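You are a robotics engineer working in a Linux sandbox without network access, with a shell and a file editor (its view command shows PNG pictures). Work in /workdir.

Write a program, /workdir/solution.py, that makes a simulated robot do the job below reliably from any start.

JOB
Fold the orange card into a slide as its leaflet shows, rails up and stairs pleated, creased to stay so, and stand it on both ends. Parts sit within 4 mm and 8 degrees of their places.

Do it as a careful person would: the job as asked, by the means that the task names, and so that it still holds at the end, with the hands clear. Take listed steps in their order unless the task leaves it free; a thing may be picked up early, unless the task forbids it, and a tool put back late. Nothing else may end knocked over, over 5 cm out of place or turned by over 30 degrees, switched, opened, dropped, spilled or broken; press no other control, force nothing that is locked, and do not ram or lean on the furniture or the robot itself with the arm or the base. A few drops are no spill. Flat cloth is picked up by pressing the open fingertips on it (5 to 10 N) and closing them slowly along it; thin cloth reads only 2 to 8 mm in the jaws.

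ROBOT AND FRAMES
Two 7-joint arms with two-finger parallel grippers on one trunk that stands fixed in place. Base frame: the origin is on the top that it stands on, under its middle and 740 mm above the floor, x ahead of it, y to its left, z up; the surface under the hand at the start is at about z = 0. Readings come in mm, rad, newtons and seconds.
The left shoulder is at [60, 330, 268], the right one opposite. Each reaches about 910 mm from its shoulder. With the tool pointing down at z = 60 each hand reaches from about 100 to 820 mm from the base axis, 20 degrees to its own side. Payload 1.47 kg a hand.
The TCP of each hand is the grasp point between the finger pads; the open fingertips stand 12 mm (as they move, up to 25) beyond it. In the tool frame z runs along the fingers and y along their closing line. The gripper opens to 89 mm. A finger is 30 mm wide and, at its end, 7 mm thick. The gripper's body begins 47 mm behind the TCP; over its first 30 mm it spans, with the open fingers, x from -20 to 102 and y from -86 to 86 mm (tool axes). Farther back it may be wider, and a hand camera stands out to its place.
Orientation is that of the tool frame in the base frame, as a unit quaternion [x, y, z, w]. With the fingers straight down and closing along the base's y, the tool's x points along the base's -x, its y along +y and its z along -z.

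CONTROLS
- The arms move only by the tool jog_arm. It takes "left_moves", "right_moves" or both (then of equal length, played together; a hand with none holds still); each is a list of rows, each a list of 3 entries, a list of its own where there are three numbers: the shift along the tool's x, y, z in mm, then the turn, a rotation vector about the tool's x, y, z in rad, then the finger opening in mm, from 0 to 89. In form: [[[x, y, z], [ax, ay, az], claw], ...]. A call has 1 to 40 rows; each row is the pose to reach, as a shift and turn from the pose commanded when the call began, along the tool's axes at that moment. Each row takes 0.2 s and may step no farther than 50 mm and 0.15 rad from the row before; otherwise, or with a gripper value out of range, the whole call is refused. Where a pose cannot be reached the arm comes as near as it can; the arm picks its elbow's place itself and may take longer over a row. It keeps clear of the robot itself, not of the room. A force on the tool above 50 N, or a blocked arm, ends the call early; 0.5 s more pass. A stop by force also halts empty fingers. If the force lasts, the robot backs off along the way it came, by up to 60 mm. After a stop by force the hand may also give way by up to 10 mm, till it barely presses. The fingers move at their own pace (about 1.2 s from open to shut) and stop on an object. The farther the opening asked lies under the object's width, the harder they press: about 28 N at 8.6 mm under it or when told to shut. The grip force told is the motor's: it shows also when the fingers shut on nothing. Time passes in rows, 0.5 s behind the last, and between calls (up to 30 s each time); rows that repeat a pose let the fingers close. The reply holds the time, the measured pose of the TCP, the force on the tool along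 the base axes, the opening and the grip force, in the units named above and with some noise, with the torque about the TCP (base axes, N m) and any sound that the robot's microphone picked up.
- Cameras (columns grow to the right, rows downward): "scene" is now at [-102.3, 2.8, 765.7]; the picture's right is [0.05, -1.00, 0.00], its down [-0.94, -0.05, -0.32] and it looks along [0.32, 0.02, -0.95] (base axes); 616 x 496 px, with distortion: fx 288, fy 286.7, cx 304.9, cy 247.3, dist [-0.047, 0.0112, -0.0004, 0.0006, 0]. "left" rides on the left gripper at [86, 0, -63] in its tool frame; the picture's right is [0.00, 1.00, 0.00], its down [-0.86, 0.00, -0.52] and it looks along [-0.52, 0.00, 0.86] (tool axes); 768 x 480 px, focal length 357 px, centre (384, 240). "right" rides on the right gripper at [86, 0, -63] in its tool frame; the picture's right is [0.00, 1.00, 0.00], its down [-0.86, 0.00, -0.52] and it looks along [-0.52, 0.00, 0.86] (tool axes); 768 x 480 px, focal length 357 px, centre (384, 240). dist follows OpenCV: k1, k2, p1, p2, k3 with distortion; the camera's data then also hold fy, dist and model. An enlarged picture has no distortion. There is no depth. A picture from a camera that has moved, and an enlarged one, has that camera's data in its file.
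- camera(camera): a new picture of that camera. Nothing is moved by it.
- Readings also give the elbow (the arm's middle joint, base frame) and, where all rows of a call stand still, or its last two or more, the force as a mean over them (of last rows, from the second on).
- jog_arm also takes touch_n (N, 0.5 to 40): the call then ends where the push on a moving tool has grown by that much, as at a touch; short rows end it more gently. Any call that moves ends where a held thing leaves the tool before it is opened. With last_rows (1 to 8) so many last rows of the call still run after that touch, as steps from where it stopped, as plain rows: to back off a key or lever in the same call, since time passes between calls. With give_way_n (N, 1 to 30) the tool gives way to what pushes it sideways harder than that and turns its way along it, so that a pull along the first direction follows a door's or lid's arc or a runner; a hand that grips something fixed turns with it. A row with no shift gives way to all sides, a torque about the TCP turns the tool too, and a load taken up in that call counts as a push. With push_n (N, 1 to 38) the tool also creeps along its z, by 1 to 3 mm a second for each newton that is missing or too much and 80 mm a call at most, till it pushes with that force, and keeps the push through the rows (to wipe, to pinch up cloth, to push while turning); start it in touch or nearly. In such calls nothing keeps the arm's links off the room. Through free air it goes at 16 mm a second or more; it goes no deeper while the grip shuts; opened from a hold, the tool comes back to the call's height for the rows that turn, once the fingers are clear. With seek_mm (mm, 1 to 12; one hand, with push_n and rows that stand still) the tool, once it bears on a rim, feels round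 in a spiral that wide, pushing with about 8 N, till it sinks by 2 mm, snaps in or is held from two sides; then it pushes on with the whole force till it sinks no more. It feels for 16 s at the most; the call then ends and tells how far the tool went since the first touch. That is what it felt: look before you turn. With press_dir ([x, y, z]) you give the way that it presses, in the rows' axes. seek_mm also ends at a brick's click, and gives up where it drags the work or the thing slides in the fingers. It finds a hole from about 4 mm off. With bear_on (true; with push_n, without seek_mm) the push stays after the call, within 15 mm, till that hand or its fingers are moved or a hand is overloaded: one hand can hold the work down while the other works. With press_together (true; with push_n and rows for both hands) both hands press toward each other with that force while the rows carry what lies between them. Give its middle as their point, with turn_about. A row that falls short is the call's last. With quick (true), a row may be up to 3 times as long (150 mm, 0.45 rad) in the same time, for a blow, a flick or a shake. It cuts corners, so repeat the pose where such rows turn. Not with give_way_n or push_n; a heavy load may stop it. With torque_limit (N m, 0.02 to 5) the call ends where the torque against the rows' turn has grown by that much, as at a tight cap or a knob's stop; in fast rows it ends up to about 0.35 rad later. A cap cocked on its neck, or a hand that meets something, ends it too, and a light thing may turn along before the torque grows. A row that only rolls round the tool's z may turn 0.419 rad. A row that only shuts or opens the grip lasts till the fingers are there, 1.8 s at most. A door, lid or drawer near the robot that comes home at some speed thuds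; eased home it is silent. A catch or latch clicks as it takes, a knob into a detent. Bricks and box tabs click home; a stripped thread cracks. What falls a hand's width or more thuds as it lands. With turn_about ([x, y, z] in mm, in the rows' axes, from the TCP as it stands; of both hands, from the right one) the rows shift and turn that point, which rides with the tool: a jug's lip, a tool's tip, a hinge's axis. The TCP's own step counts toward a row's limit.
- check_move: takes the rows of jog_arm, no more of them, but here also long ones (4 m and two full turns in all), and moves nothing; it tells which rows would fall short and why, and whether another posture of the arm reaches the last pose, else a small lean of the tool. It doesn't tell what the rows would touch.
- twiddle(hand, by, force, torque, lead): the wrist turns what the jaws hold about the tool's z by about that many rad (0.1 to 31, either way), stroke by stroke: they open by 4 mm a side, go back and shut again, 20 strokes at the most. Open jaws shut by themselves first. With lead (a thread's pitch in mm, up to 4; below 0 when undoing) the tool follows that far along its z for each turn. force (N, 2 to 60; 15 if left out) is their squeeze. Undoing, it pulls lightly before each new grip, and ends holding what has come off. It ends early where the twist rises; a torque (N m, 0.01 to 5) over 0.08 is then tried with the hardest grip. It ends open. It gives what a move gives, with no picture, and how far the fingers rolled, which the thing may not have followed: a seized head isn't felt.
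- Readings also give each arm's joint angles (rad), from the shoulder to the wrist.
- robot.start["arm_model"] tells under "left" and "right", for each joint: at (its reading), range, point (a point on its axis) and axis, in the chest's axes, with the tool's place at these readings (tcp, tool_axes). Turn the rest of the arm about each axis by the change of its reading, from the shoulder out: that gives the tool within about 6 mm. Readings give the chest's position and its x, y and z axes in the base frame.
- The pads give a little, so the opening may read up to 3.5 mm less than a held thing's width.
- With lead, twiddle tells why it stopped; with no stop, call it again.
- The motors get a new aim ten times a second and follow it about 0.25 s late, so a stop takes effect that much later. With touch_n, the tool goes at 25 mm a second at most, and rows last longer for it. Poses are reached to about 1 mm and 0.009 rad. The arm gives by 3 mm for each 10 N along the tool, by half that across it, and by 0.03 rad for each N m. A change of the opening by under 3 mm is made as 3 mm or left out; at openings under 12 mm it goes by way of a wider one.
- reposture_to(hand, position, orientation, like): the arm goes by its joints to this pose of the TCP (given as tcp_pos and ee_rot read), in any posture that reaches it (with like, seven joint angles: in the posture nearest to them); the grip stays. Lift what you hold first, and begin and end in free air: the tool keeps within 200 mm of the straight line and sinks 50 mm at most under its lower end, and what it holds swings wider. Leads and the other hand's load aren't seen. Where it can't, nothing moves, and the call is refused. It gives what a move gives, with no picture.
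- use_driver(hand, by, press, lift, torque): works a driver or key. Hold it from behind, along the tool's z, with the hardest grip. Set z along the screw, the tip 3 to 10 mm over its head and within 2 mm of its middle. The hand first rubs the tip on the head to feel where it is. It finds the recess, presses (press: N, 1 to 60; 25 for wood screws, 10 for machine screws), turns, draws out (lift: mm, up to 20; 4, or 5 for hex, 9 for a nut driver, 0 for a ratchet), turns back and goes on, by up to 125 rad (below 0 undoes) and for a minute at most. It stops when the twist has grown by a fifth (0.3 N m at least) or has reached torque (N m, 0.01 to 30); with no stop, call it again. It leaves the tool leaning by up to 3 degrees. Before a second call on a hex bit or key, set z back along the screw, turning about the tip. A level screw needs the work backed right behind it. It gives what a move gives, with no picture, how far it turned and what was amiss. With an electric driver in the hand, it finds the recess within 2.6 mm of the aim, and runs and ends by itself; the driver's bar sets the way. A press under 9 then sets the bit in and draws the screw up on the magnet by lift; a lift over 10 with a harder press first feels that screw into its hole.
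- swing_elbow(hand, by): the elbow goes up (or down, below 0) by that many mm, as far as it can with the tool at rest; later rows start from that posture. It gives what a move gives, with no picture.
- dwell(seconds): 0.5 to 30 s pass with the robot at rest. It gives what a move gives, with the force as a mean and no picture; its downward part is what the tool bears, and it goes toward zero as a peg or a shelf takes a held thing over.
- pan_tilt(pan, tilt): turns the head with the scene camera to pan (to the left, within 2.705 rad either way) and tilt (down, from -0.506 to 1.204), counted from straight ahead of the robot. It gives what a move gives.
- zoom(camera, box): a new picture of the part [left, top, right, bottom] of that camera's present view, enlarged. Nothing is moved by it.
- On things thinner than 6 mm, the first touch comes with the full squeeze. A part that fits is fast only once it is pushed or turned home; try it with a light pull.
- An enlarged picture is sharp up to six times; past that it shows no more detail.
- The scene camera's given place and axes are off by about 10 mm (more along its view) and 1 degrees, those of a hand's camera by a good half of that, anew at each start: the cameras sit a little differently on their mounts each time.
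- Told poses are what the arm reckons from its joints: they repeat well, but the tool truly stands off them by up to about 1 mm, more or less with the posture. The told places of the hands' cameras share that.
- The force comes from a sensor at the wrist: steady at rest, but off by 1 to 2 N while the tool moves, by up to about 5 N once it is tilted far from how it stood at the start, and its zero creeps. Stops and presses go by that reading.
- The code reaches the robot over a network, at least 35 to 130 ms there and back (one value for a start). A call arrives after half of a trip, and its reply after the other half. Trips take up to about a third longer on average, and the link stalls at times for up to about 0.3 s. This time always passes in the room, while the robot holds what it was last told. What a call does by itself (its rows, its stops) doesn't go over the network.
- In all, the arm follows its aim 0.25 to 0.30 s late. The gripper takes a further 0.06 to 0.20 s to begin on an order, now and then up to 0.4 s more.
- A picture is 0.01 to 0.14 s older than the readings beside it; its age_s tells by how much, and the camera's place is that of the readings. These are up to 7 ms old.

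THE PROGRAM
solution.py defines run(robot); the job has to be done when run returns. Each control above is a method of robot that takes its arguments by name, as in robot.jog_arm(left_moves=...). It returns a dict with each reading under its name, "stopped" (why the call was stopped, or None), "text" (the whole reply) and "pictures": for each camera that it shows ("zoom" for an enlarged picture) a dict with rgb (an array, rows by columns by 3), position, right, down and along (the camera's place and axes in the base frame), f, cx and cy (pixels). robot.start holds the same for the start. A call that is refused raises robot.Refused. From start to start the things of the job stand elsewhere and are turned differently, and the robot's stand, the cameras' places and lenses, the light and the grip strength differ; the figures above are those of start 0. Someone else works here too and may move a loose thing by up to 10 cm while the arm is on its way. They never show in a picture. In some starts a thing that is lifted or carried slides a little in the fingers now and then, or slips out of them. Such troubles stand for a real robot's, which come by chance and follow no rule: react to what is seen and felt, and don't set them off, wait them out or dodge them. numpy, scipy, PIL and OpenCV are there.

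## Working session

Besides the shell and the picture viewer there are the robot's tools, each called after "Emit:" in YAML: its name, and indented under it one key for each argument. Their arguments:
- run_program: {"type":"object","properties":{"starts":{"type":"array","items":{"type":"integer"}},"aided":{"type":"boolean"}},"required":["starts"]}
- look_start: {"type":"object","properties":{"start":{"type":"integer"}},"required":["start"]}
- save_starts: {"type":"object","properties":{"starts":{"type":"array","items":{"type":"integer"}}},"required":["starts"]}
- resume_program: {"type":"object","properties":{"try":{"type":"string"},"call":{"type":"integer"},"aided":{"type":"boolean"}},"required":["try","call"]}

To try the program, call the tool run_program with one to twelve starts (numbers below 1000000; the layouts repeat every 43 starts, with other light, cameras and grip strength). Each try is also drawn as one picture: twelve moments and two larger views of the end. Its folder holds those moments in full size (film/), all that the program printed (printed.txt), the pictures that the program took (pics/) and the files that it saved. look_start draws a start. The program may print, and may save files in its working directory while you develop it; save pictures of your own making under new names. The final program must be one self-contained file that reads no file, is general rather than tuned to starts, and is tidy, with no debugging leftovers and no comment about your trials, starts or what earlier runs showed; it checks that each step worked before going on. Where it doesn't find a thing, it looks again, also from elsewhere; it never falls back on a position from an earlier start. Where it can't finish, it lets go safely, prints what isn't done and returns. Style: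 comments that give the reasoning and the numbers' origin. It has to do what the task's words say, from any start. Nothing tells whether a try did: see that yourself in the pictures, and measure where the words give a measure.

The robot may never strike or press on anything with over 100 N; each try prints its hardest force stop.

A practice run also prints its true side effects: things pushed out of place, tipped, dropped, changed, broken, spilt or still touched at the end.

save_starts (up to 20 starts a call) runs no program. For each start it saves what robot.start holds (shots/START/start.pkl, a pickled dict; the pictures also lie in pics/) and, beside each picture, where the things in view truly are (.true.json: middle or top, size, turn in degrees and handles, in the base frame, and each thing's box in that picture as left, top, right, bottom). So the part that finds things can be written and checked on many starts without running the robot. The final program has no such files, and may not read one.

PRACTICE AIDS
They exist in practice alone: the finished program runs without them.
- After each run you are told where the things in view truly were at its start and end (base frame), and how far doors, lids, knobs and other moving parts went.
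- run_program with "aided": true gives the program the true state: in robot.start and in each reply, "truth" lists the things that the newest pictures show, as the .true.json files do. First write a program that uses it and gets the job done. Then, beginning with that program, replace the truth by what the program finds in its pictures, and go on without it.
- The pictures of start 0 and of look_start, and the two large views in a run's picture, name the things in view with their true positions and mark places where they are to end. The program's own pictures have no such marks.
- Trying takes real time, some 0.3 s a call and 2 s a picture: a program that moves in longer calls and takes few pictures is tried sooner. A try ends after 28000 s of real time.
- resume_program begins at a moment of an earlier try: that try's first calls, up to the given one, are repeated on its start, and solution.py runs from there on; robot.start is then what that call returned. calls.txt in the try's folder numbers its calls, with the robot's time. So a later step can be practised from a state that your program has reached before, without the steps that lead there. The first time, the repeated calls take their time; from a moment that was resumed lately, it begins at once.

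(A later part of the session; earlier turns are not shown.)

```bash
cd /workdir; cat src/e_view.py src/f_rig.py
```

```text
# ----------------------------------------------------------------------------------------------- seeing

def warmth(rgb):
    """Red over blue, which shadow does not change. By lamp and camera it is 0.4 to 0.75 for the table's wood; floor,
    leaflet and robot lie 0.25 to 0.45 under that, and the card 0.8 over it."""
    return np.log((rgb[..., 0] + 6.) / (rgb[..., 2] + 6.))


def commonest(values, low, high):
    counts, edges = np.histogram(values, np.arange(low, high, .02))
    return edges[ndimage.uniform_filter1d(counts, 3, mode='constant').argmax()] + .01


class Camera:
    """How a camera truly sits on its mount, as far as the pictures so far tell, and how warm wood looks to it."""

    def __init__(self, mm, degrees):
        self.offset, self.wood = np.zeros(6), None
        self.cover = np.diag(np.repeat([mm, np.radians(degrees)], 3) ** 2)


class View:
    """One picture without distortion, with the balls that may hide things in it and the hands' poses."""

    def __init__(self, picture, camera, balls, hands):
        self.camera, self.balls, self.hands = camera, balls, hands
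        self.told = pose(np.c_[picture['right'], picture['down'], picture['along']], picture['position'])
        self.focal = np.array([picture['f'], picture.get('fy') or picture['f']])
        self.centre = np.array([picture['cx'], picture['cy']]) - .5
        rgb = picture['rgb']
        if picture.get('dist') is not None:
            matrix = np.vstack([np.c_[np.diag(self.focal), self.centre], Z])
            rgb = cv2.undistort(rgb, matrix, np.array(picture['dist'], float))
        self.rgb = cv2.GaussianBlur(rgb.astype(np.float32), (0, 0), .7)
        self.warmth = warmth(self.rgb)

    @property
    def frame(self):
        return self.told @ twist(self.camera.offset)

    def pixels(self, local):
        """Where points given in the camera's own frame show."""
        return self.centre + self.focal * local[..., :2] / np.maximum(local[..., 2:], 1e-3)

    def project(self, points):
        return self.pixels(apply(inv(self.frame), points))

    def inside(self, pixels, border=2):
        return ((pixels > border) & (pixels < np.array(self.warmth.shape[::-1]) - 1 - border)).all(-1)

    def hidden(self, points, slack):
        """Whether a ball of the robot, grown by slack, stands between the camera and each point."""
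        eye = self.frame[:3, 3]
        offsets, radii = self.balls[:, :3] - eye, self.balls[:, 3] + slack
        far = np.linalg.norm(points - eye, axis=-1, keepdims=True)
        along, squares = (points - eye) / far @ offsets.T, (offsets ** 2).sum(-1)
        housing = squares < (radii + 10) ** 2
        return (~housing & (along > 0) & (along < far + radii / 2) & (squares - along ** 2 < radii ** 2)).any(-1)

    @staticmethod
    def sample(image, pixels):
        pixels = np.clip(pixels, -10, 10000).astype(np.float32)
        return cv2.remap(image, pixels[..., 0], pixels[..., 1], cv2.INTER_LINEAR, borderMode=cv2.BORDER_REPLICATE)

    def from_above(self):
        """The warmth of each cell of the table's plane."""
        pixels = self.project(GRID)
        return np.where(self.inside(pixels, 4), self.sample(self.warmth, pixels), -9)

    def wood_and_orange(self):
        excess = self.from_above() - self.camera.wood
        return (excess > -.14) & (excess < .4), excess >= .4


def flat_outline(frame):
    """The cells that the flat card covers."""
    mask = np.zeros(GRID.shape[:2], np.uint8)
    for corners in PANELS:
        cv2.fillConvexPoly(mask, np.int32(16 * cell_of(apply(frame, corners))[:, ::-1]), 1, shift=4)
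    return mask > 0


def find_flat_card(view):
    """Slides the flat card's outline over the table at every heading. Gives the best pose and its score (up to 1).

    Orange inside and wood around count for it, and the reverse against it; what is hidden does not count."""
    wood, orange = view.wood_and_orange()
    signed = orange.astype(np.float32) - wood
    middle, half = np.round(cell_of(np.zeros(3))).astype(int), 50
    best = (-1., None)
    for yaw in np.radians(np.arange(0, 360, 3)):
        frame = turn(Z, yaw) @ shift(-CUTS[-1] / 2, 0, THICK / 2)
        inner = flat_outline(frame)[middle[0] - half:middle[0] + half + 1, middle[1] - half:middle[1] + half + 1]
        ring = ndimage.binary_dilation(inner, iterations=4) & ~inner
        score = cv2.filter2D(signed, -1, np.float32(inner / inner.sum() - ring / ring.sum()) / 2)
        cell = np.unravel_index(score.argmax(), score.shape)
        best = max(best, (score[cell], shift(*GRID[cell]) @ frame), key=lambda entry: entry[0])
    return best[1], best[0]


RIM = rim_points(5.)
PRISMS = np.array([np.vstack([corners + Z * THICK / 2, corners - Z * THICK / 2]) for corners in PANELS])


def outline_points(view, panels):
    """The points of the card's rims that make its outline in the view; panels are poses in the camera's frame.

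    Gives their panels, their places on the flat card, and the outline's outward direction in the picture."""
    panel, place, along, _ = RIM

    def local(points):
        return apply(panels[panel], points[:, None])[:, 0]

    tangent = view.pixels(local(place + along)) - view.pixels(local(place))
    normal = unit(tangent[:, ::-1] * (1, -1) + 1e-9)
    # Either side of a rim may be outline, and then it is the edge of that face which lies farther out.
    outer = np.sign(((view.pixels(local(place + Z)) - view.pixels(local(place))) * normal).sum(-1))[:, None] * Z * THICK / 2
    ahead = local(place)[:, 2] > 25
    panel, place, normal = np.tile(panel, 2), np.vstack([place + outer, place - outer]), np.vstack([normal, -normal])
    pixels = view.pixels(local(place))
    drawn = np.zeros(view.warmth.shape, np.uint8)
    for corners in apply(panels, PRISMS):
        hull = cv2.convexHull(np.int32(8 * np.clip(view.pixels(corners), -20000, 20000)))
        cv2.fillConvexPoly(drawn, hull, 1, shift=3)
    keep = np.tile(ahead, 2) & view.inside(pixels, 4)
    keep &= ~view.sample(drawn, pixels[:, None] + normal[:, None] * np.array([[2.], [5.]])).any(1)
    keep &= ~view.hidden(apply(view.frame, local(place)), 2.)
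    return panel[keep], place[keep], normal[keep]


def find_edges(view, pixels, normal, reach):
    """How far along each normal, within its reach (in pixels), orange ends, and how clearly it does."""
    steps = reach[:, None] * np.linspace(-1.5, 1.5, 49)
    across = pixels[:, None] + steps[..., None] * normal[:, None]
    excess = view.sample(view.warmth, across) - view.camera.wood
    # Close under a lamp the card's red runs into the camera's ceiling, which takes up to 0.5 off its warmth.
    excess += .3 * np.clip((view.sample(view.rgb, across)[..., 0] - 220) / 35, 0, 1)
    orange = np.clip((excess - .25) / .3, 0, 1)
    drop = ndimage.correlate1d(orange, np.repeat([1, 0, -1], [7, 1, 7]) / 7, axis=1, mode='nearest')
    best = (drop * np.exp(-np.linspace(-1.5, 1.5, 49) ** 2 / 2))[:, 8:-8].argmax(1) + 8
    rows = np.arange(len(best))
    found = steps[rows, best]
    # Warmth is no linear measure in a blurred edge. The share of the card's colour in 6 pixels across it is.
    for _ in range(2):
        across = found[:, None] + np.linspace(-3, 3, 13)
        rgb = view.sample(view.rgb, pixels[:, None] + across[..., None] * normal[:, None])
        contrast = rgb[:, 0] - rgb[:, -1]
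        share = ((rgb - rgb[:, -1:]) * contrast[:, None]).sum(-1) / ((contrast ** 2).sum(-1, keepdims=True) + 1)
        found = found + np.clip(6 * (share[:, 1:] + share[:, :-1]).mean(1) / 2 - 3, -1.5, 1.5)
    return found, np.clip(2 * drop[rows, best] - .4, 0, 1)


class Card:
    """The card as it is believed to be. frame is the pose of the anchor panel, in the holder's tool frame if any."""

    def __init__(self, frame, folds=FLAT, anchor=CHUTE, holder=None):
        self.frame, self.folds, self.anchor, self.holder = frame, np.array(folds, float), anchor, holder
        self.match, self.merit, self.mounts = 0., -np.inf, []

    def panels(self):
        """The panels' poses in the room, as the holder stands now."""
        return (self.holder.at if self.holder else np.eye(4)) @ self.frame @ panel_frames(self.folds, self.anchor)

    def fitted(self, views, sway, bend=0., reach=12.):
        """Fits the card's outline to the views, along with the errors of their cameras' mounts.

        sway (a shift and a turn in the card's axes) and bend (the folds) tell how far off it may be, and reach
        how far in mm its edges are looked for. The result's match is the share of the outline that was found; its
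        merit also counts how much of it shows, to tell rival shapes apart. learn() keeps the cameras' errors."""
        cameras = list(dict.fromkeys(view.camera for view in views))
        slots = {camera: slice(14 + 6 * i, 20 + 6 * i) for i, camera in enumerate(cameras)}
        root = block_diag(np.diag(np.r_[sway, bend * np.ones(8)]), *[np.linalg.cholesky(c.cover) for c in cameras])
        pivot = shift(*PANELS[self.anchor].mean(0))

        def card_at(x):
            change = root @ x
            return Card(self.frame @ pivot @ twist(change[:6]) @ inv(pivot), self.folds + change[6:14], self.anchor, self.holder)

        def panels_at(x):
            card, change = card_at(x), root @ x
            panels = card.frame @ panel_frames(card.folds, card.anchor)
            return [inv(view.frame @ twist(change[slots[view.camera]])) @ view.hands.get(self.holder, np.eye(4)) @ panels
                    for view in views]

        x, unknown = np.zeros(len(root)), np.flatnonzero(np.diag(root))
        for mm in list(np.geomspace(reach, 1.5, 8)) + [1.5]:
            base, nudged = panels_at(x), [panels_at(x + 1e-3 * np.eye(len(x))[i]) for i in unknown]
            parts = []
            for k, view in enumerate(views):
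                panel, place, normal = outline_points(view, base[k])
                if not len(panel):
                    continue
                local = apply(np.array([base[k]] + [panels[k] for panels in nudged])[:, panel], place[:, None])[:, :, 0]
                pixels = view.pixels(local)
                span = np.maximum(3, mm * view.focal[0] / local[0, :, 2])
                found, clear = find_edges(view, pixels[0], normal, span)
                # Neighbours err alike, so a point counts as if it were 1 pixel and 0.6 mm off.
                noise = np.hypot(1, .6 * view.focal[0] / local[0, :, 2])
                parts.append((((pixels[1:] - pixels[0]) * normal).sum(-1).T * 1e3, found, clear, span, noise))
            if not parts:
                return card_at(x)
            rates, found, clear, span, noise = (np.concatenate(column) for column in zip(*parts))
            step = np.zeros(len(unknown))
            for _ in range(4):
                weight = clear / noise ** 2 / (1 + ((found - rates @ step) / (span / 3)) ** 2)
                stiff = rates.T @ (weight[:, None] * rates) + np.eye(len(unknown))
                step = np.linalg.solve(stiff, rates.T @ (weight * found) - x[unknown])
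            x[unknown] += step

        card, cover = card_at(x), root[:, unknown] @ np.linalg.inv(stiff) @ root[:, unknown].T
        card.match = np.mean((clear > .3) & (abs(found - rates @ step) < 1.5 * noise))
        card.merit = len(found) * (card.match - .6)
        card.mounts = [(camera, camera.offset + (root @ x)[slot], cover[slot, slot]) for camera, slot in slots.items()]
        return card

    def learn(self):
        # The arms' told poses are off by up to 1 mm, by posture, so the mounts are never taken as better known.
        for camera, offset, cover in self.mounts:
            camera.offset, camera.cover = offset, cover + Camera(.5, .1).cover
        return self


# ----------------------------------------------------------------------------------------------- moving

class Hand:
    def __init__(self, start, side):
        self.side, self.sign, self.arm = side, 1 if side == 'left' else -1, Arm(start, side)
        self.parked = np.full(7, np.inf)

    def read(self, reply):
        key = self.side + '_'
        self.at = pose(Rotation.from_quat(reply[key + 'ee_rot']).as_matrix(), reply[key + 'tcp_pos'])
        self.q = np.array(reply[key + 'joint angles'])
        self.force = np.array(reply[key + 'ft_force'])
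        self.opening = reply[key + 'finger_gap']

    def balls(self):
        return np.column_stack(self.arm.balls(self.q, hand_balls(self.opening)))


def best_worth(postures):
    return postures[0][0] if postures else -np.inf


class Rig:
    """The robot's controls in terms of poses, with ways that keep clear of the room."""

    def __init__(self, robot):
        self.robot, self.room, self.card = robot, None, None
        self.hands = [Hand(robot.start, side) for side in SIDES]
        # The errors of the cameras' told places are those of the robot's description.
        self.cameras = {'scene': Camera(12, 1.), 'left': Camera(6, .6), 'right': Camera(6, .6)}
        self.cameras['scene'].wood = commonest(warmth(robot.start['pictures']['scene']['rgb']), .34, .95)
        self.random = np.random.default_rng(0)
        self.note(robot.start)
        for hand in self.hands:
            hand.aim, hand.gap = hand.at, min(89., hand.opening)

    def other(self, hand):
        return self.hands[hand is self.hands[0]]

    def load(self, holder):
        """Balls of the card if that hand holds it, in its tool's frame; with None, if it is on the table."""
        if not self.card or self.card.holder is not holder:
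            return np.zeros((0, 4))
        return moved(self.card.frame, card_balls(self.card.folds, self.card.anchor))

    def note(self, reply):
        for hand in self.hands:
            hand.read(reply)
            if reply.get('stopped'):        # after a stop both arms go on from where they are
                hand.aim = hand.at
        return (reply.get('stopped') or '').split('\n')[0]

    def play(self, hand, poses, gap=None, **options):
        """Plays one row a pose. Gives why it was stopped, or ''."""
        hand.gap = hand.gap if gap is None else float(gap)
        for first in range(0, len(poses), 40):
            batch = poses[first:first + 40]
            steps = [inv(hand.aim) @ goal for goal in batch]
            rows = [[step[:3, 3].tolist(), rotvec(step).tolist(), hand.gap] for step in steps]
            hand.aim = batch[-1]
            stopped = self.note(self.robot.jog_arm(**{hand.side + '_moves': rows}, **options))
            if stopped:
                return stopped
        return ''

    def go(self, hand, *poses, mm=30., rad=.12, gap=None):
        """Goes straight through the poses and makes sure that the hand got there."""
        stopped = self.play(hand, route([hand.aim, *poses], mm, rad) + [poses[-1]], gap)
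        far, wide = apart(hand.at, poses[-1])
        if stopped:
            raise Trouble(f'the {hand.side} hand was stopped: {stopped}')
        if far > 5 or wide > .05:
            hand.aim = hand.at
            raise NoWay(f'the {hand.side} hand fell short by {far:.0f} mm and {wide:.2f} rad')

    def follow(self, hand, poses):
        """Plays the poses against whatever the card sets against them."""
        stopped = self.play(hand, poses + poses[-1:])
        if stopped:
            raise Trouble(f'the {hand.side} hand was stopped: {stopped}')

    def grip(self, hand, gap):
        # A row that only works the fingers lasts till they are there; the second lets them settle.
        self.play(hand, [hand.aim] * 2, gap)

    def pinch(self, hand):
        self.grip(hand, 0)
        return self.holds(hand)

    def take_hold(self, hand, before, pinch, gap, mm=12.):
        self.go(hand, before, gap=gap)
        self.go(hand, pinch, mm=mm)
        if not self.pinch(hand):
            self.go(hand, before, gap=gap)
            raise Missed(f'the {hand.side} fingers missed the card')

    @staticmethod
    def holds(hand):
        """The opening reads 2 mm on the card and 0 on nothing."""
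        return 1 < hand.opening < 4

    def wait(self, seconds):
        self.note(self.robot.dwell(seconds=seconds))

    def settle(self):
        """With both hands free of each other, takes their measured poses as the base of the next rows."""
        self.wait(.5)
        for hand in self.hands:
            hand.aim = hand.at

    def view(self, name):
        picture = self.robot.camera(camera=name)['pictures'][name]
        balls = np.vstack([STAND_BALLS] + [hand.balls() for hand in self.hands])
        return View(picture, self.cameras[name], balls, {hand: hand.at for hand in self.hands})

    def clearance(self, hand, q, gap, working=False):
        """The least distance of arm, hand and load from room and robot in each posture of q.

        At work, the hand is meant to come close to the table, the card and the other hand."""
        own = hand_balls(gap)
        centres, radii = hand.arm.balls(q, np.vstack([own, self.load(hand)]))
        links, mate = len(LINK_BALLS), self.other(hand)
        solid = np.r_[UPPER_ARM:links, links + FINGER_BALLS:links + len(own)] if working else np.r_[UPPER_ARM:len(radii)]
        others = mate.balls()[:links] if working else np.vstack([mate.balls(), moved(mate.at, self.load(mate)), self.load(None)])
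        return np.min([(self.room.to_things(centres[..., SHOULDER:, :]) - radii[SHOULDER:]).min(-1),
                       (self.room.to_table(centres[..., solid, :]) - radii[solid]).min(-1),
                       ball_gaps(centres[..., WRIST:, :], radii[WRIST:], centres[..., :UPPER_ARM, :], radii[:UPPER_ARM]),
                       ball_gaps(centres, radii, others[:, :3], others[:, 3])], 0)

    def postures(self, hand, poses, gap, seeds=40, like=None):
        """Postures at the first pose from which the hand can jog through the rest, as (worth, posture), best first."""
        arm = hand.arm
        q = np.vstack([hand.q if like is None else like, arm.seeds(seeds, self.random)])
        q, miss = arm.solve(poses[0], q, 30)
        q = q[miss < .5]
        worth = self.worth(hand, q, [poses[0]] + route(poses, 40, .15), gap) - 1.5 * abs(q - hand.q).sum(-1)
        return [(worth[i], q[i]) for i in np.argsort(-worth) if worth[i] > -np.inf]

    def worth(self, hand, q, path, gap):
        """How well the hand can jog along path from each of the postures; minus infinity where it cannot."""
        ways, room = hand.arm.track(q, path)
        clear = np.zeros(len(q))
        clear[room > 0] = self.clearance(hand, ways[:, room > 0], gap, working=True).min(0)
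        # Clearance counts up to 40 mm and the joints' room up to 0.3 rad.
        return np.where(clear > MARGIN / 2, np.minimum(clear, 40) + 60 * np.minimum(room, .3), -np.inf)

    def leaning(self, hand, q):
        """The turn that would set the held card level, in each posture."""
        normal = (hand.arm.tool(q) @ self.card.frame)[..., :3, 2]
        return unit(np.cross(normal, Z) + 1e-9) * np.arccos(np.clip(normal[..., 2:], -1, 1))

    def joint_way(self, hand, goal, level):
        """Postures that lead to goal on straight lines of the joints, clear of everything; None if none are found.

        Trees of such lines grow from both ends towards random postures till they meet. With level, the held card
        keeps within 25 degrees of it."""
        at_ends = self.clearance(hand, np.array([hand.q, goal]), hand.gap)
        if at_ends[1] < 0:
            return None
        needed = min(2 * MARGIN, at_ends.min() - 2)

        def free(a, b):
            a, b = np.broadcast_arrays(a, b)
            good = np.ones(len(a), bool)
            # A coarse pass weeds out most lines cheaply; the fine one looks every 0.04 rad.
            for count in (5, int(abs(b - a).max(initial=0) / .04) + 2):
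                if good.any():
                    q = a[good] + np.linspace(0, 1, count)[:, None, None] * (b - a)[good]
                    steady = np.linalg.norm(self.leaning(hand, q), axis=-1).max(0) < np.radians(25) if level else True
                    good[good] = steady & (self.clearance(hand, q, hand.gap).min(0) > needed)
            return good

        def nearest(tree, postures):
            return np.linalg.norm(np.array([way[-1] for way in tree]) - postures[:, None], axis=-1).argmin(1)

        def straightened(way):
            ahead = np.flatnonzero(free(way[0], np.array(way[1:])) | (np.arange(len(way) - 1) == 0))[-1] + 1
            return [way[ahead]] + (straightened(way[ahead:]) if ahead < len(way) - 1 else [])

        trees, new = ([[hand.q]], [[goal]]), [[goal]]
        for count in range(60):
            tree = trees[count % 2]
            ends = np.array([way[-1] for way in new]).reshape(-1, 7)
            mates = [tree[i] for i in nearest(tree, ends)]
            for i in np.flatnonzero(free(ends, np.array([way[-1] for way in mates]).reshape(-1, 7)))[:1]:
                return straightened((mates[i] + new[i][::-1])[::-1 if count % 2 else 1])
            targets = hand.arm.seeds(100, self.random)
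            stems = [tree[i] for i in nearest(tree, targets)]
            starts = np.array([way[-1] for way in stems])
            ends = starts + unit(targets - starts) * self.random.uniform(.1, 1., (len(stems), 1))
            if level:
                tools = hand.arm.tool(ends)
                tools[:, :3, :3] = Rotation.from_rotvec(self.leaning(hand, ends)).as_matrix() @ tools[:, :3, :3]
                ends = np.clip(hand.arm.solve(tools, ends, 2)[0], hand.arm.low + JOINT_ROOM, hand.arm.high - JOINT_ROOM)
            new = [stems[i] + [ends[i]] for i in np.flatnonzero(free(starts, ends))]
            tree += new
        return None

    def travel(self, hand, goals, level=False):
        """Takes the arm by its joints to the first of the postures to which there is a way."""
        for goal in goals:
            way = self.joint_way(hand, goal, level)
            if way is None:
                continue
            try:
                for a, b in zip([hand.q] + way, way):
                    # In pieces of 0.6 rad the tool keeps near a straight line, so reposture_to makes no way of its own.
                    for q in np.linspace(a, b, int(np.ceil(abs(b - a).max() / .6 - .01)) + 1)[1:]:
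                        self.repose(hand, q)
                return
            except self.robot.Refused:
                continue
        raise NoWay(f'the {hand.side} arm finds no clear way')

    def repose(self, hand, q, halvings=3):
        goal = hand.arm.tool(q)
        try:
            stopped = self.note(self.robot.reposture_to(
                hand=hand.side, position=goal[:3, 3].tolist(), like=q.tolist(),
                orientation=Rotation.from_matrix(goal[:3, :3]).as_quat().tolist()))
        except self.robot.Refused:
            # Where two joints' axes are nearly in line it finds only short ways.
            if not halvings:
                raise
            for part in ((hand.q + q) / 2, q):
                self.repose(hand, part, halvings - 1)
            return
        if stopped:
            raise Trouble(f'the {hand.side} arm was stopped on its way: {stopped}')
        hand.aim = goal

    def reach(self, hand, poses, gap, like=None):
        """Brings the hand to the first pose, in a posture from which it can jog through the rest."""
        if gap != hand.gap:
            self.grip(hand, gap)
        options = self.postures(hand, poses, gap, 120, like)
        self.travel(hand, [q for _, q in options[:6]])
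        self.go(hand, poses[0])

    def park(self, hand):
        """Stands the upper arm upright, with the shoulder's bulge turned outward and the hand hanging some 400 mm out
        and up: clear of the table, of the head's view and of the other arm's way. Next to a wall the forearm is raised."""
        if abs(hand.q - hand.parked).max() < .1:
            return
        bulge, outward, raised = np.transpose(list(itertools.product((2.6, -2.6), np.radians(np.arange(-55, 150, 20)), (0, 1))))
        q = [0, .15, 0, 1.55, 0, 1.6, np.clip(hand.q[6], -2.5, 2.5)] + np.outer(raised, [0, 0, 0, -.85, 0, -.9, 0])
        q[:, :3:2] = hand.sign * np.sign(hand.arm.axes[0, 2]) * np.c_[bulge, wrap(outward - bulge)]
        clear = np.where(hand.arm.room(q).min(-1) > 0, self.clearance(hand, q, hand.gap), 0)
        worth = np.minimum(clear, 60) - np.where(raised, 4 + abs(outward - .45), 5 * abs(outward - .45)) + bulge
        self.travel(hand, [q[i] for i in np.argsort(-worth) if clear[i] > MARGIN][:6])
        hand.parked = hand.q
```

```bash
cd /workdir; cat src/i_fold.py src/j_stand.py; cat dev/r1.py
```

```text
# ---------------------------------------------------------------------------------------------- folding
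# A crease bent to q degrees and held there springs back to 0.6 (q - 10) + 6; it settles with a time constant of 4 s.
# Towards the printed face it goes as far as the fingers allow; the other way the card stops it at 140, which leaves 84.

HOLD = 12.
DEEP = 14.              # how deep the strip is pinched from its side
PLATFORM_GRIP = 176.5   # 1.5 mm clear of the platform's crease, which leaves 12.5 mm for folding the top riser
PLATFORM_MIDDLE = 182.
RAIL_GRIP = 40.         # close to the holding fingers, so that the card cannot twist between them
STOP = 5.               # the holding fingers sit so far off the middle; their edge then stops a rail at 148 degrees
# For each fold of the stairs: how far past the crease the fingers begin, and the stairs' folds that the hand goes
# through; the last of them is held. Finished creases are soft, so for the last two the pleats above are first
# gathered, which makes them firm. None leaves a fold as it is.
PLEATS = {1: (16, [(-141,)]),
          2: (19, [(None, 153)]),
          3: (16, [(None, None, -143)]),
          4: (19, [(-120, 120, -125), (-140, 130, -100), (-140, 130, -100, 148)]),
          5: (15, [(-130, 130, -130, 130), (-140, 125, -140, 125), (-140, 125, -140, 125, -153)])}
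LAST = max(PLEATS)
EASED = np.array([-50., -88., 93., -88., 93., -88., 66., 66.])      # a little short of where the folds spring back to
# Where the card is folded, for the left hand as first hand: x, y, heading, z, and the roll towards the other hand.
# A search on the arms' model found these to leave both arms the most room; the later ones serve where a wall is near.
CHUTE_STAGES = [(330, -110, -.8, 530, .9), (370, 240, -.45, 530, .9), (230, 110, -.45, 530, .9), (180, 100, -.45, 530, .9)]
STAIRS_STAGES = [(240, 120, 0, 540, 0), (180, -100, 0, 540, 0), (240, 120, .45, 480, 0), (120, -250, -.45, 540, 0)]
# A fold is taken as made between these angles.
LEAST = np.array([36., 78., 81., 78., 81., 78., 84., 84.])


def side_pinch(x, side, depth=DEEP, height=0., gap=THICK):
    """The tool in the flat card's frame, coming from one side, its tips so deep inside the strip's edge."""
    return fingers_at(np.array([x, side * (HALF - depth), height]), -side * Y, X, gap)


def with_folds(folds, changes):
    return np.array([changes.get(i) if changes.get(i) is not None else fold for i, fold in enumerate(folds)])


def swing(base, anchor, panel, grip, stages):
    """The poses of a hand that grips a panel while the folds go through the stages, 5 degrees a step."""
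    poses = []
    for a, b in zip(stages, stages[1:]):
        count = int(np.ceil(max(abs(b - a).max(), abs((b - a).sum()), 1) / 5))
        poses += [base @ panel_frames(folds, anchor)[panel] @ grip for folds in np.linspace(a, b, count + 1)[1:]]
    return poses


def inspect(rig, views, mm=3., bend=4., doubtful=()):
    """Fits the held card to the views. Between the pads it can only have slid and turned in its own plane. If it does
    not fit well within so many mm, it is looked for farther off, and with the doubtful folds half open and flat."""
    held = rig.card
    if not rig.holds(held.holder):
        raise Trouble('the card has left the fingers')

    def fit(shares, far, bend):
        folds = with_folds(held.folds, {fold: share * held.folds[fold] for fold, share in zip(doubtful, shares)})
        return Card(held.frame, folds, held.anchor, held.holder).fitted(views, [far, far, .5, .01, .01, far / 100], bend, 4 * far)

    fits = [fit((), mm, bend)]
    if fits[0].match < SURE:
        wide = with_folds(bend * np.ones(8), dict.fromkeys(doubtful, 20))
        fits.append(fit((), 2 * mm + 4, bend))
        fits += [fit(shares, 3., wide) for shares in itertools.product((1, .5, 0), repeat=len(doubtful)) if shares]
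    card = max(fits, key=lambda rival: rival.merit)
    if card.match < FOUND:
        raise Trouble('the card is not as it should be in the hand')
    rig.card = card
    return card


def is_made(card, fold):
    return card.folds[fold] * np.sign(LEAFLET[fold]) >= LEAST[fold]


def best_stage(rig, first, stages, ways):
    """Of the stages, mirrored as need be, the first at which both hands have ample room for their ways, else the best."""
    rated = []
    for x, y, yaw, z, roll in stages:
        stage = on_table(x, first.sign * y, first.sign * yaw, z) @ turn(X, -first.sign * roll)
        rated.append((min(best_worth(rig.postures(hand, way, JAWS, seeds=80)) for hand, way in ways(stage)), stage))
        if rated[-1][0] > 30:
            break
    return max(rated, key=lambda entry: entry[0])[1]


class Chute:
    """The work done while the first hand holds the chute's foot: it rolls the card about its length to offer it to the
    second hand, which comes from the side."""

    def __init__(self, rig):
        self.rig, self.holder = rig, rig.card.holder
        self.helper, self.side = rig.other(self.holder), -self.holder.sign
        self.facing, self.angle = np.sign(rig.card.frame[0, 1]), np.pi / 2
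        self.stage = best_stage(rig, self.holder, CHUTE_STAGES, self.ways)
        for (hand, way), gap in zip(self.ways(self.stage), (0, JAWS)):
            rig.reach(hand, way, gap)
        # Views from three rolls of either hand tell the card's seat apart from the camera's error.
        views = [self.view(look, tilt) for look, tilt in ((-np.pi / 2, .6), (-np.pi / 2, 0), (0, -.6), (np.pi / 2, 0))]
        inspect(rig, views, 5., .5).learn()

    def ways(self, stage):
        """All that the two hands are going to do there, in outline."""
        self.stage, grip, holding = stage, foot_pinch(self.facing), []
        for rail, angles in ((-self.side, (.5, .75, 1)), (self.side, (.75, .5, .25, 0))):
            holding += [self.rolled(np.pi * a) @ grip for a in angles]
            bent = with_folds(FLAT, {RAIL_FOLD[rail]: 120})
            holding += swing(self.rolled(np.pi * angles[-1]), RAIL_FOLD[rail] + 1, CHUTE, grip, [FLAT, bent, FLAT])[3::4]
        helping = [self.look_from(np.pi * a) for a in (-.5, 0, .5, 0)] + [stage @ side_pinch(RAIL_GRIP, self.side)]
        helping += swing(stage, CHUTE, PLATFORM, side_pinch(PLATFORM_GRIP, self.side), [FLAT, 2 * LEAFLET])[::4]
        return (self.holder, holding + [holding[-1] @ shift(z=-70)]), (self.helper, helping)

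    def rolled(self, angle):
        """The card with its printed face up at 0, towards the helper at a quarter turn and down at half a turn."""
        return self.stage @ turn(X, -self.side * angle)

    def roll_to(self, angle):
        seat = inv(self.rig.card.frame)
        self.rig.go(self.holder, *[self.rolled(a) @ seat for a in np.linspace(self.angle, angle, 4)[1:]])
        self.angle = angle

    def look_from(self, angle):
        return self.rolled(np.pi / 2) @ shift(120) @ turn(Z, angle) @ fingers_at(X * 15 + Z * 115, -Z, X)

    def view(self, angle=np.pi / 2, tilt=0.):
        self.rig.go(self.helper, self.look_from(angle))
        self.roll_to(np.pi / 2 + tilt)
        return self.rig.view(self.helper.side)

    def offer(self, rail):
        """Rolls the card till that rail is the helper's, and gives the card's frame; it may have slid on the way."""
        view = self.view(tilt=-rail * self.side * np.pi / 2)
        return inspect(self.rig, [view], bend=self.loose_folds() / 4).panels()[CHUTE]

    def take_hold(self, frame, x, side, depth=DEEP):
        """The helper pinches the card from the side. Gives the pose to which it is to go back."""
        away, pinch = (frame @ side_pinch(x, side, far) for far in (-70, depth))
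        self.rig.take_hold(self.helper, away, pinch, JAWS)
        return away

    def make_stop(self, frame, rail):
        """While the helper holds the card, the holder sets its fingers where they stop that rail."""
        rig, grip = self.rig, shift(y=-rail * STOP) @ foot_pinch(self.facing)
        rig.card = Card(inv(self.helper.at) @ frame, rig.card.folds, CHUTE, self.helper)
        rig.grip(self.holder, 8)
        rig.take_hold(self.holder, self.holder.aim, frame @ grip, 8, mm=3)
        rig.card = Card(inv(grip), rig.card.folds, CHUTE, self.holder)

    def start_rail(self, rail):
        """The helper pinches the rail and the holder rolls the chute about the crease, as far as the finger between
        them allows. That breaks the crease, which is too stiff for a mere push."""
        rig, holder, helper, fold = self.rig, self.holder, self.helper, RAIL_FOLD[rail]
        frame = self.offer(rail)
        away = self.take_hold(frame, RAIL_GRIP, rail, -7)
        self.make_stop(frame, rail)
        grip = inv(rig.card.frame)
        flat, bent, eased = (with_folds(rig.card.folds, {fold: angle}) for angle in (0, 118, EASED[fold]))
        rig.follow(holder, swing(frame, fold + 1, CHUTE, grip, [flat, bent]))
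        rig.wait(HOLD / 2)
        rig.follow(holder, swing(frame, fold + 1, CHUTE, grip, [bent, eased]))
        rig.card.folds = eased
        rig.grip(helper, 12)
        rig.go(helper, away, mm=12)
        rig.follow(holder, swing(frame, fold + 1, CHUTE, grip, [eased, flat]))

    def crease_rail(self, rail):
        """The helper's upper finger pushes the rail over while the lower one passes under the chute; then they
        squeeze the rail down on the holder's finger."""
        rig, helper, gap = self.rig, self.helper, 15.5
        frame = self.offer(rail)
        # The upper pad runs 9 mm over the chute, so that the rail's edge cannot slip under it and jam.
        away, near, over, level = (frame @ side_pinch(RAIL_GRIP, rail, depth, height - gap / 2, gap)
                                   for depth, height in ((-70, 9), (-12, 9), (13, 9), (13, 11)))
        rig.go(helper, away, gap=gap)
        rig.go(helper, near, mm=12)
        rig.follow(helper, route([near, over], mm=2))
        rig.play(helper, [level] * 3, 5)
        rig.wait(HOLD)
        rig.grip(helper, 44)
        rig.go(helper, away, mm=12)
        rig.card.folds[RAIL_FOLD[rail]] = 89.

    def reseat(self, rail):
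        frame = self.offer(rail)
        away = self.take_hold(frame, PLATFORM_MIDDLE, rail)
        self.make_stop(frame, rail)
        self.rig.grip(self.helper, JAWS)
        self.rig.go(self.helper, away, mm=12)

    def raise_rails(self):
        for rail in (-self.side, self.side):
            fold = RAIL_FOLD[rail]
            self.start_rail(rail)
            for _ in range(3):
                self.crease_rail(rail)
                # A rail's slant shows best against the background, from half sideways.
                views = [self.view(tilt=.8 * rail * self.side * way) for way in (-1, 1)]
                if is_made(inspect(self.rig, views, bend=self.loose_folds()), fold):
                    break
                self.reseat(rail)
            else:
                raise Trouble('a rail does not stay up')

    def loose_folds(self):
        return np.where(abs(self.rig.card.folds) > 20, 8., .5)

    def bend_platform(self):
        """The helper pinches the platform, bends it down and keeps the card."""
        rig, holder, helper = self.rig, self.holder, self.helper
        frame, grip = self.offer(self.side), side_pinch(PLATFORM_GRIP, self.side)
        self.take_hold(frame, PLATFORM_GRIP, self.side)
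        flat, bent, eased = (with_folds(rig.card.folds, {0: angle}) for angle in (0, -82, EASED[0]))
        rig.follow(helper, swing(frame, CHUTE, PLATFORM, grip, [flat, bent]))
        rig.wait(HOLD)
        rig.follow(helper, swing(frame, CHUTE, PLATFORM, grip, [bent, eased]))
        rig.card = Card(inv(grip), with_folds(flat, {0: EASED[0]}), PLATFORM, helper)
        rig.grip(holder, 12)
        rig.go(holder, holder.aim @ shift(z=-70), mm=10)


class Stairs:
    """The work done while the second hand holds the platform level; the first one faces it and pleats."""

    def __init__(self, rig):
        self.rig, self.holder = rig, rig.card.holder
        self.folder, self.side = rig.other(self.holder), -self.holder.sign
        rig.park(self.folder)
        ways = self.ways(best_stage(rig, self.folder, STAIRS_STAGES, self.ways))
        for (hand, way), gap in zip(ways, (0, 14)):
            rig.reach(hand, way, gap)
        # If the card has slid on the way, the fingers may sit on a crease; the hands pass it to and fro to mend that.
        far, wide = apart(inv(self.look(5.).frame), side_pinch(PLATFORM_GRIP, -self.side))
        if far > 3.5 or wide > .04:
            self.hand_over(PLATFORM_MIDDLE)
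            self.hand_over(PLATFORM_GRIP)

    def ways(self, stage):
        """The folder needs a posture that serves for all five folds, which roll it by 250 degrees."""
        pleating = []
        for fold in PLEATS:
            before, _, folding, _, after = self.moves(stage, fold, with_folds(EASED, dict.fromkeys(range(fold, 6), 0)))
            pleating += [before, *folding[::6], folding[-1], after]
        return (self.holder, [stage @ inv(self.rig.card.frame)]), (self.folder, pleating)

    def look(self, mm=2., doubtful=()):
        bend = np.where(abs(self.rig.card.folds) > 10, 6., 1.) * ACROSS
        return inspect(self.rig, [self.rig.view(self.holder.side)], mm, bend, doubtful)

    def moves(self, base, fold, folds):
        """The folder's poses for one fold: before the card, pinching it, folding, easing, and before it again."""
        past, stages = PLEATS[fold]
        grip = side_pinch(CUTS[fold + 1] + past + 15, self.side)
        stages = [with_folds(folds, dict(enumerate(stage, 1))) for stage in stages]
        eased = np.where((np.arange(8) <= fold) & (stages[-1] != folds), EASED, folds)
        start, back = base @ panel_frames(folds, PLATFORM)[fold + 1] @ grip, shift(z=-45)
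        easing = swing(base, PLATFORM, fold + 1, grip, [stages[-1], eased])
        return [start @ back, start, swing(base, PLATFORM, fold + 1, grip, [folds] + stages), easing, easing[-1] @ back]

    def pleat(self, fold):
        rig, folder, card = self.rig, self.folder, self.rig.card
        # The fingers reach up to 21 mm past the next crease; they open for what bend it has, and press it flat.
        gap = 14 + 2 * 21 * np.tan(np.radians(self.next_bend(fold)))
        card.folds[fold + 1:fold + 2] *= fold == LAST
        before, pinch, folding, easing, after = self.moves(card.panels()[PLATFORM], fold, card.folds)
        rig.take_hold(folder, before, pinch, gap)
        rig.follow(folder, folding)
        rig.wait(HOLD)
        rig.follow(folder, easing)
        rig.grip(folder, gap)
        rig.go(folder, after, mm=10)
        card.folds[1:fold + 1] = np.where(LEAFLET > 0, 87., -84.)[1:fold + 1]

    def next_bend(self, fold):
        return abs(self.rig.card.folds[fold + 1]) * (fold < LAST)

    def pleat_all(self):
        """Makes the folds from the top down. Should the card slide in the folder's fingers, folds above can give way;
        those that can still be pinched are made anew, and the last pleat gathers the others again."""
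        done = []
        for _ in range(12):
            unmade = [fold for fold in PLEATS if not is_made(self.rig.card, fold)]
            due = [fold for fold in unmade if self.next_bend(fold) < 50 and done.count(fold) < 3]
            if not due and (not unmade or done[-2:] == [LAST, LAST]):
                return
            done.append(fold := min(due, default=LAST))
            with suppress(Missed):
                self.pleat(fold)
            self.look(doubtful=range(max(1, fold - 2), fold + 1))

    def hand_over(self, x):
        """The folder pinches the platform at x and becomes the holder."""
        rig, folder, holder = self.rig, self.folder, self.holder
        grip = side_pinch(x, self.side)
        pinch = rig.card.panels()[PLATFORM] @ grip
        rig.take_hold(folder, pinch @ shift(z=-45), pinch, 14)
        rig.card = Card(inv(grip), rig.card.folds, PLATFORM, folder)
        self.holder, self.folder, self.side = folder, holder, -self.side
        rig.grip(holder, 14)
        rig.go(holder, holder.aim @ shift(z=-45), mm=10)
        self.look(1.)


# --------------------------------------------------------------------------------------- standing it up

CLEAR = 32.                                             # the opening with which the fingers draw off the platform
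SAG = np.array([3.4, 2.1, 0, .9, 0, 0, 0, 0])           # measured: so the folds open from hanging to standing
FEET = [0, 6], np.outer([0, CUTS[-1]], X)[:, None]      # the two ends: their panels and their places on the flat card


def feet_of(panels):
    return apply(panels[FEET[0]], FEET[1])[:, 0]


def standing(folds):
    """The platform's frame when the slide stands along x with the middle between its ends at the origin."""
    feet = feet_of(panel_frames(folds, PLATFORM))
    span = feet[1] - feet[0]
    return turn(Y, np.arctan2(span[2], span[0])) @ shift(*-feet.mean(0))


def setting_way(tool):
    back = tool @ shift(z=-70)
    return [shift(z=120) @ tool, tool, back, shift(z=120) @ back]


def setting_postures(rig, hand):
    """Postures from which the hand can stand the slide well inside the table and away from everything, as
    (worth, posture), best first."""
    card, room = rig.card, rig.room
    spots = rig.random.uniform([-500, -700, -np.pi], [700, 700, np.pi], (20000, 3))
    frames = on_table(*spots.T) @ standing(card.folds + SAG)
    tools = frames @ side_pinch(PLATFORM_MIDDLE, hand.sign)
    outline = apply(frames, card_balls(card.folds, PLATFORM)[:, :3])
    wrist = (tools @ shift(z=-270))[:, :3, 3]
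    far = np.linalg.norm(wrist - hand.arm.points[1], axis=-1)
    space = np.min([room.to_things(outline).min(-1), -room.beyond_edge(outline).max(-1) - 40, room.to_things(wrist) - 40,
                    hand_room(room, tools, CLEAR) + 30, far - 250, 680 - far], 0)
    good = np.resize(np.flatnonzero(space > 2 * MARGIN), 2400)
    ways = np.array(setting_way(tools[good]))
    q, miss = hand.arm.solve(ways[0], hand.arm.seeds(len(good), rig.random), 30)
    q, good, ways = q[miss < .5], good[miss < .5], ways[:, miss < .5]
    worth = rig.worth(hand, q, route(ways, 40), CLEAR) + np.minimum(space[good], 80) / 2 - 2 * abs(q - hand.q).sum(-1)
    return [(worth[i], q[i]) for i in np.argsort(-worth)[:12] if worth[i] > -np.inf]


def pass_to_setter(rig, stairs):
    """Leaves the slide with the hand that can better stand it, pinched in the middle of the platform: a carried card
    creeps in the fingers by about 1 mm a metre, and they must not get on to a crease."""
    stairs.hand_over(PLATFORM_MIDDLE)
    holder, folder = (best_worth(setting_postures(rig, hand)) for hand in (stairs.holder, stairs.folder))
    if folder > holder + 10:
        stairs.hand_over(PLATFORM_MIDDLE)
    rig.park(stairs.folder)


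def lower(rig, hand, tool):
    """Lowers the slide to about that pose, till its stairs are seen to bear their share.

    A crease that opens does not close again. Each mm too low opens the top riser by 0.8 degrees, and each mm that the
    slide drops from the fingers by half of that. The stairs' foot tells the height far better than the table does."""
    def foot(folds):
        return feet_of(tool @ hanging.frame @ panel_frames(folds, PLATFORM))[1, 2]

    hanging = rig.card
    for z in np.arange(2, -4.1, -.75):
        rig.go(hand, shift(z=z) @ tool, mm=1.5)
        seen = hanging.fitted([rig.view(hand.side)], np.zeros(6), 3 * SAG, reach=6)
        if foot(seen.folds) > foot(hanging.folds + SAG) - .8:       # the arm moves in steps of about 1 mm
            return


def stand(rig):
    """Carries the slide level, as tilting opens its creases, and stands it on the table."""
    hand = rig.card.holder
    rig.travel(hand, [q for _, q in setting_postures(rig, hand)], level=True)
    spot = hand.aim @ rig.card.frame
    spot = on_table(*(spot @ inv(standing(rig.card.folds + SAG)))[:2, 3], heading(spot))
    for height in (120, 20):
        card = inspect(rig, [rig.view(hand.side)], 2., 2. * ACROSS).learn()
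        _, tool, back, away = setting_way(spot @ standing(card.folds + SAG) @ inv(card.frame))
        rig.go(hand, shift(z=20 if height == 120 else 8) @ tool, mm=15)
    lower(rig, hand, tool)
    rig.card = Card(hand.at @ card.frame, card.folds + SAG, PLATFORM)
    rig.grip(hand, 6)
    rig.grip(hand, CLEAR)
    rig.go(hand, back, mm=6)
    card = rig.card.fitted([rig.view(hand.side)], [3, 3, 3, .03, .03, .03], 4. * ACROSS, reach=15)
    rig.go(hand, away)
    rig.card = card
    rig.park(hand)
    panels = card.panels()
    if card.match < FOUND or abs(feet_of(panels)[:, 2]).max() > 6 or abs(panels[PLATFORM][2, 1]) > .1:
        raise Trouble('the slide does not stand on both ends')
@_guard
def run(robot):
    _T['ck']=1; rig=Rig(_Count(robot))
    fetch(rig)
    chute=Chute(rig); print([h.q for h in rig.hands],chute.stage[:3,3])
    chute.raise_rails(); chute.bend_platform()
    st=Stairs(rig); print([h.q for h in rig.hands]); st.pleat_all()
    pass_to_setter(rig,st); stand(rig); print('DONE',_T['last']['time_s'])
```

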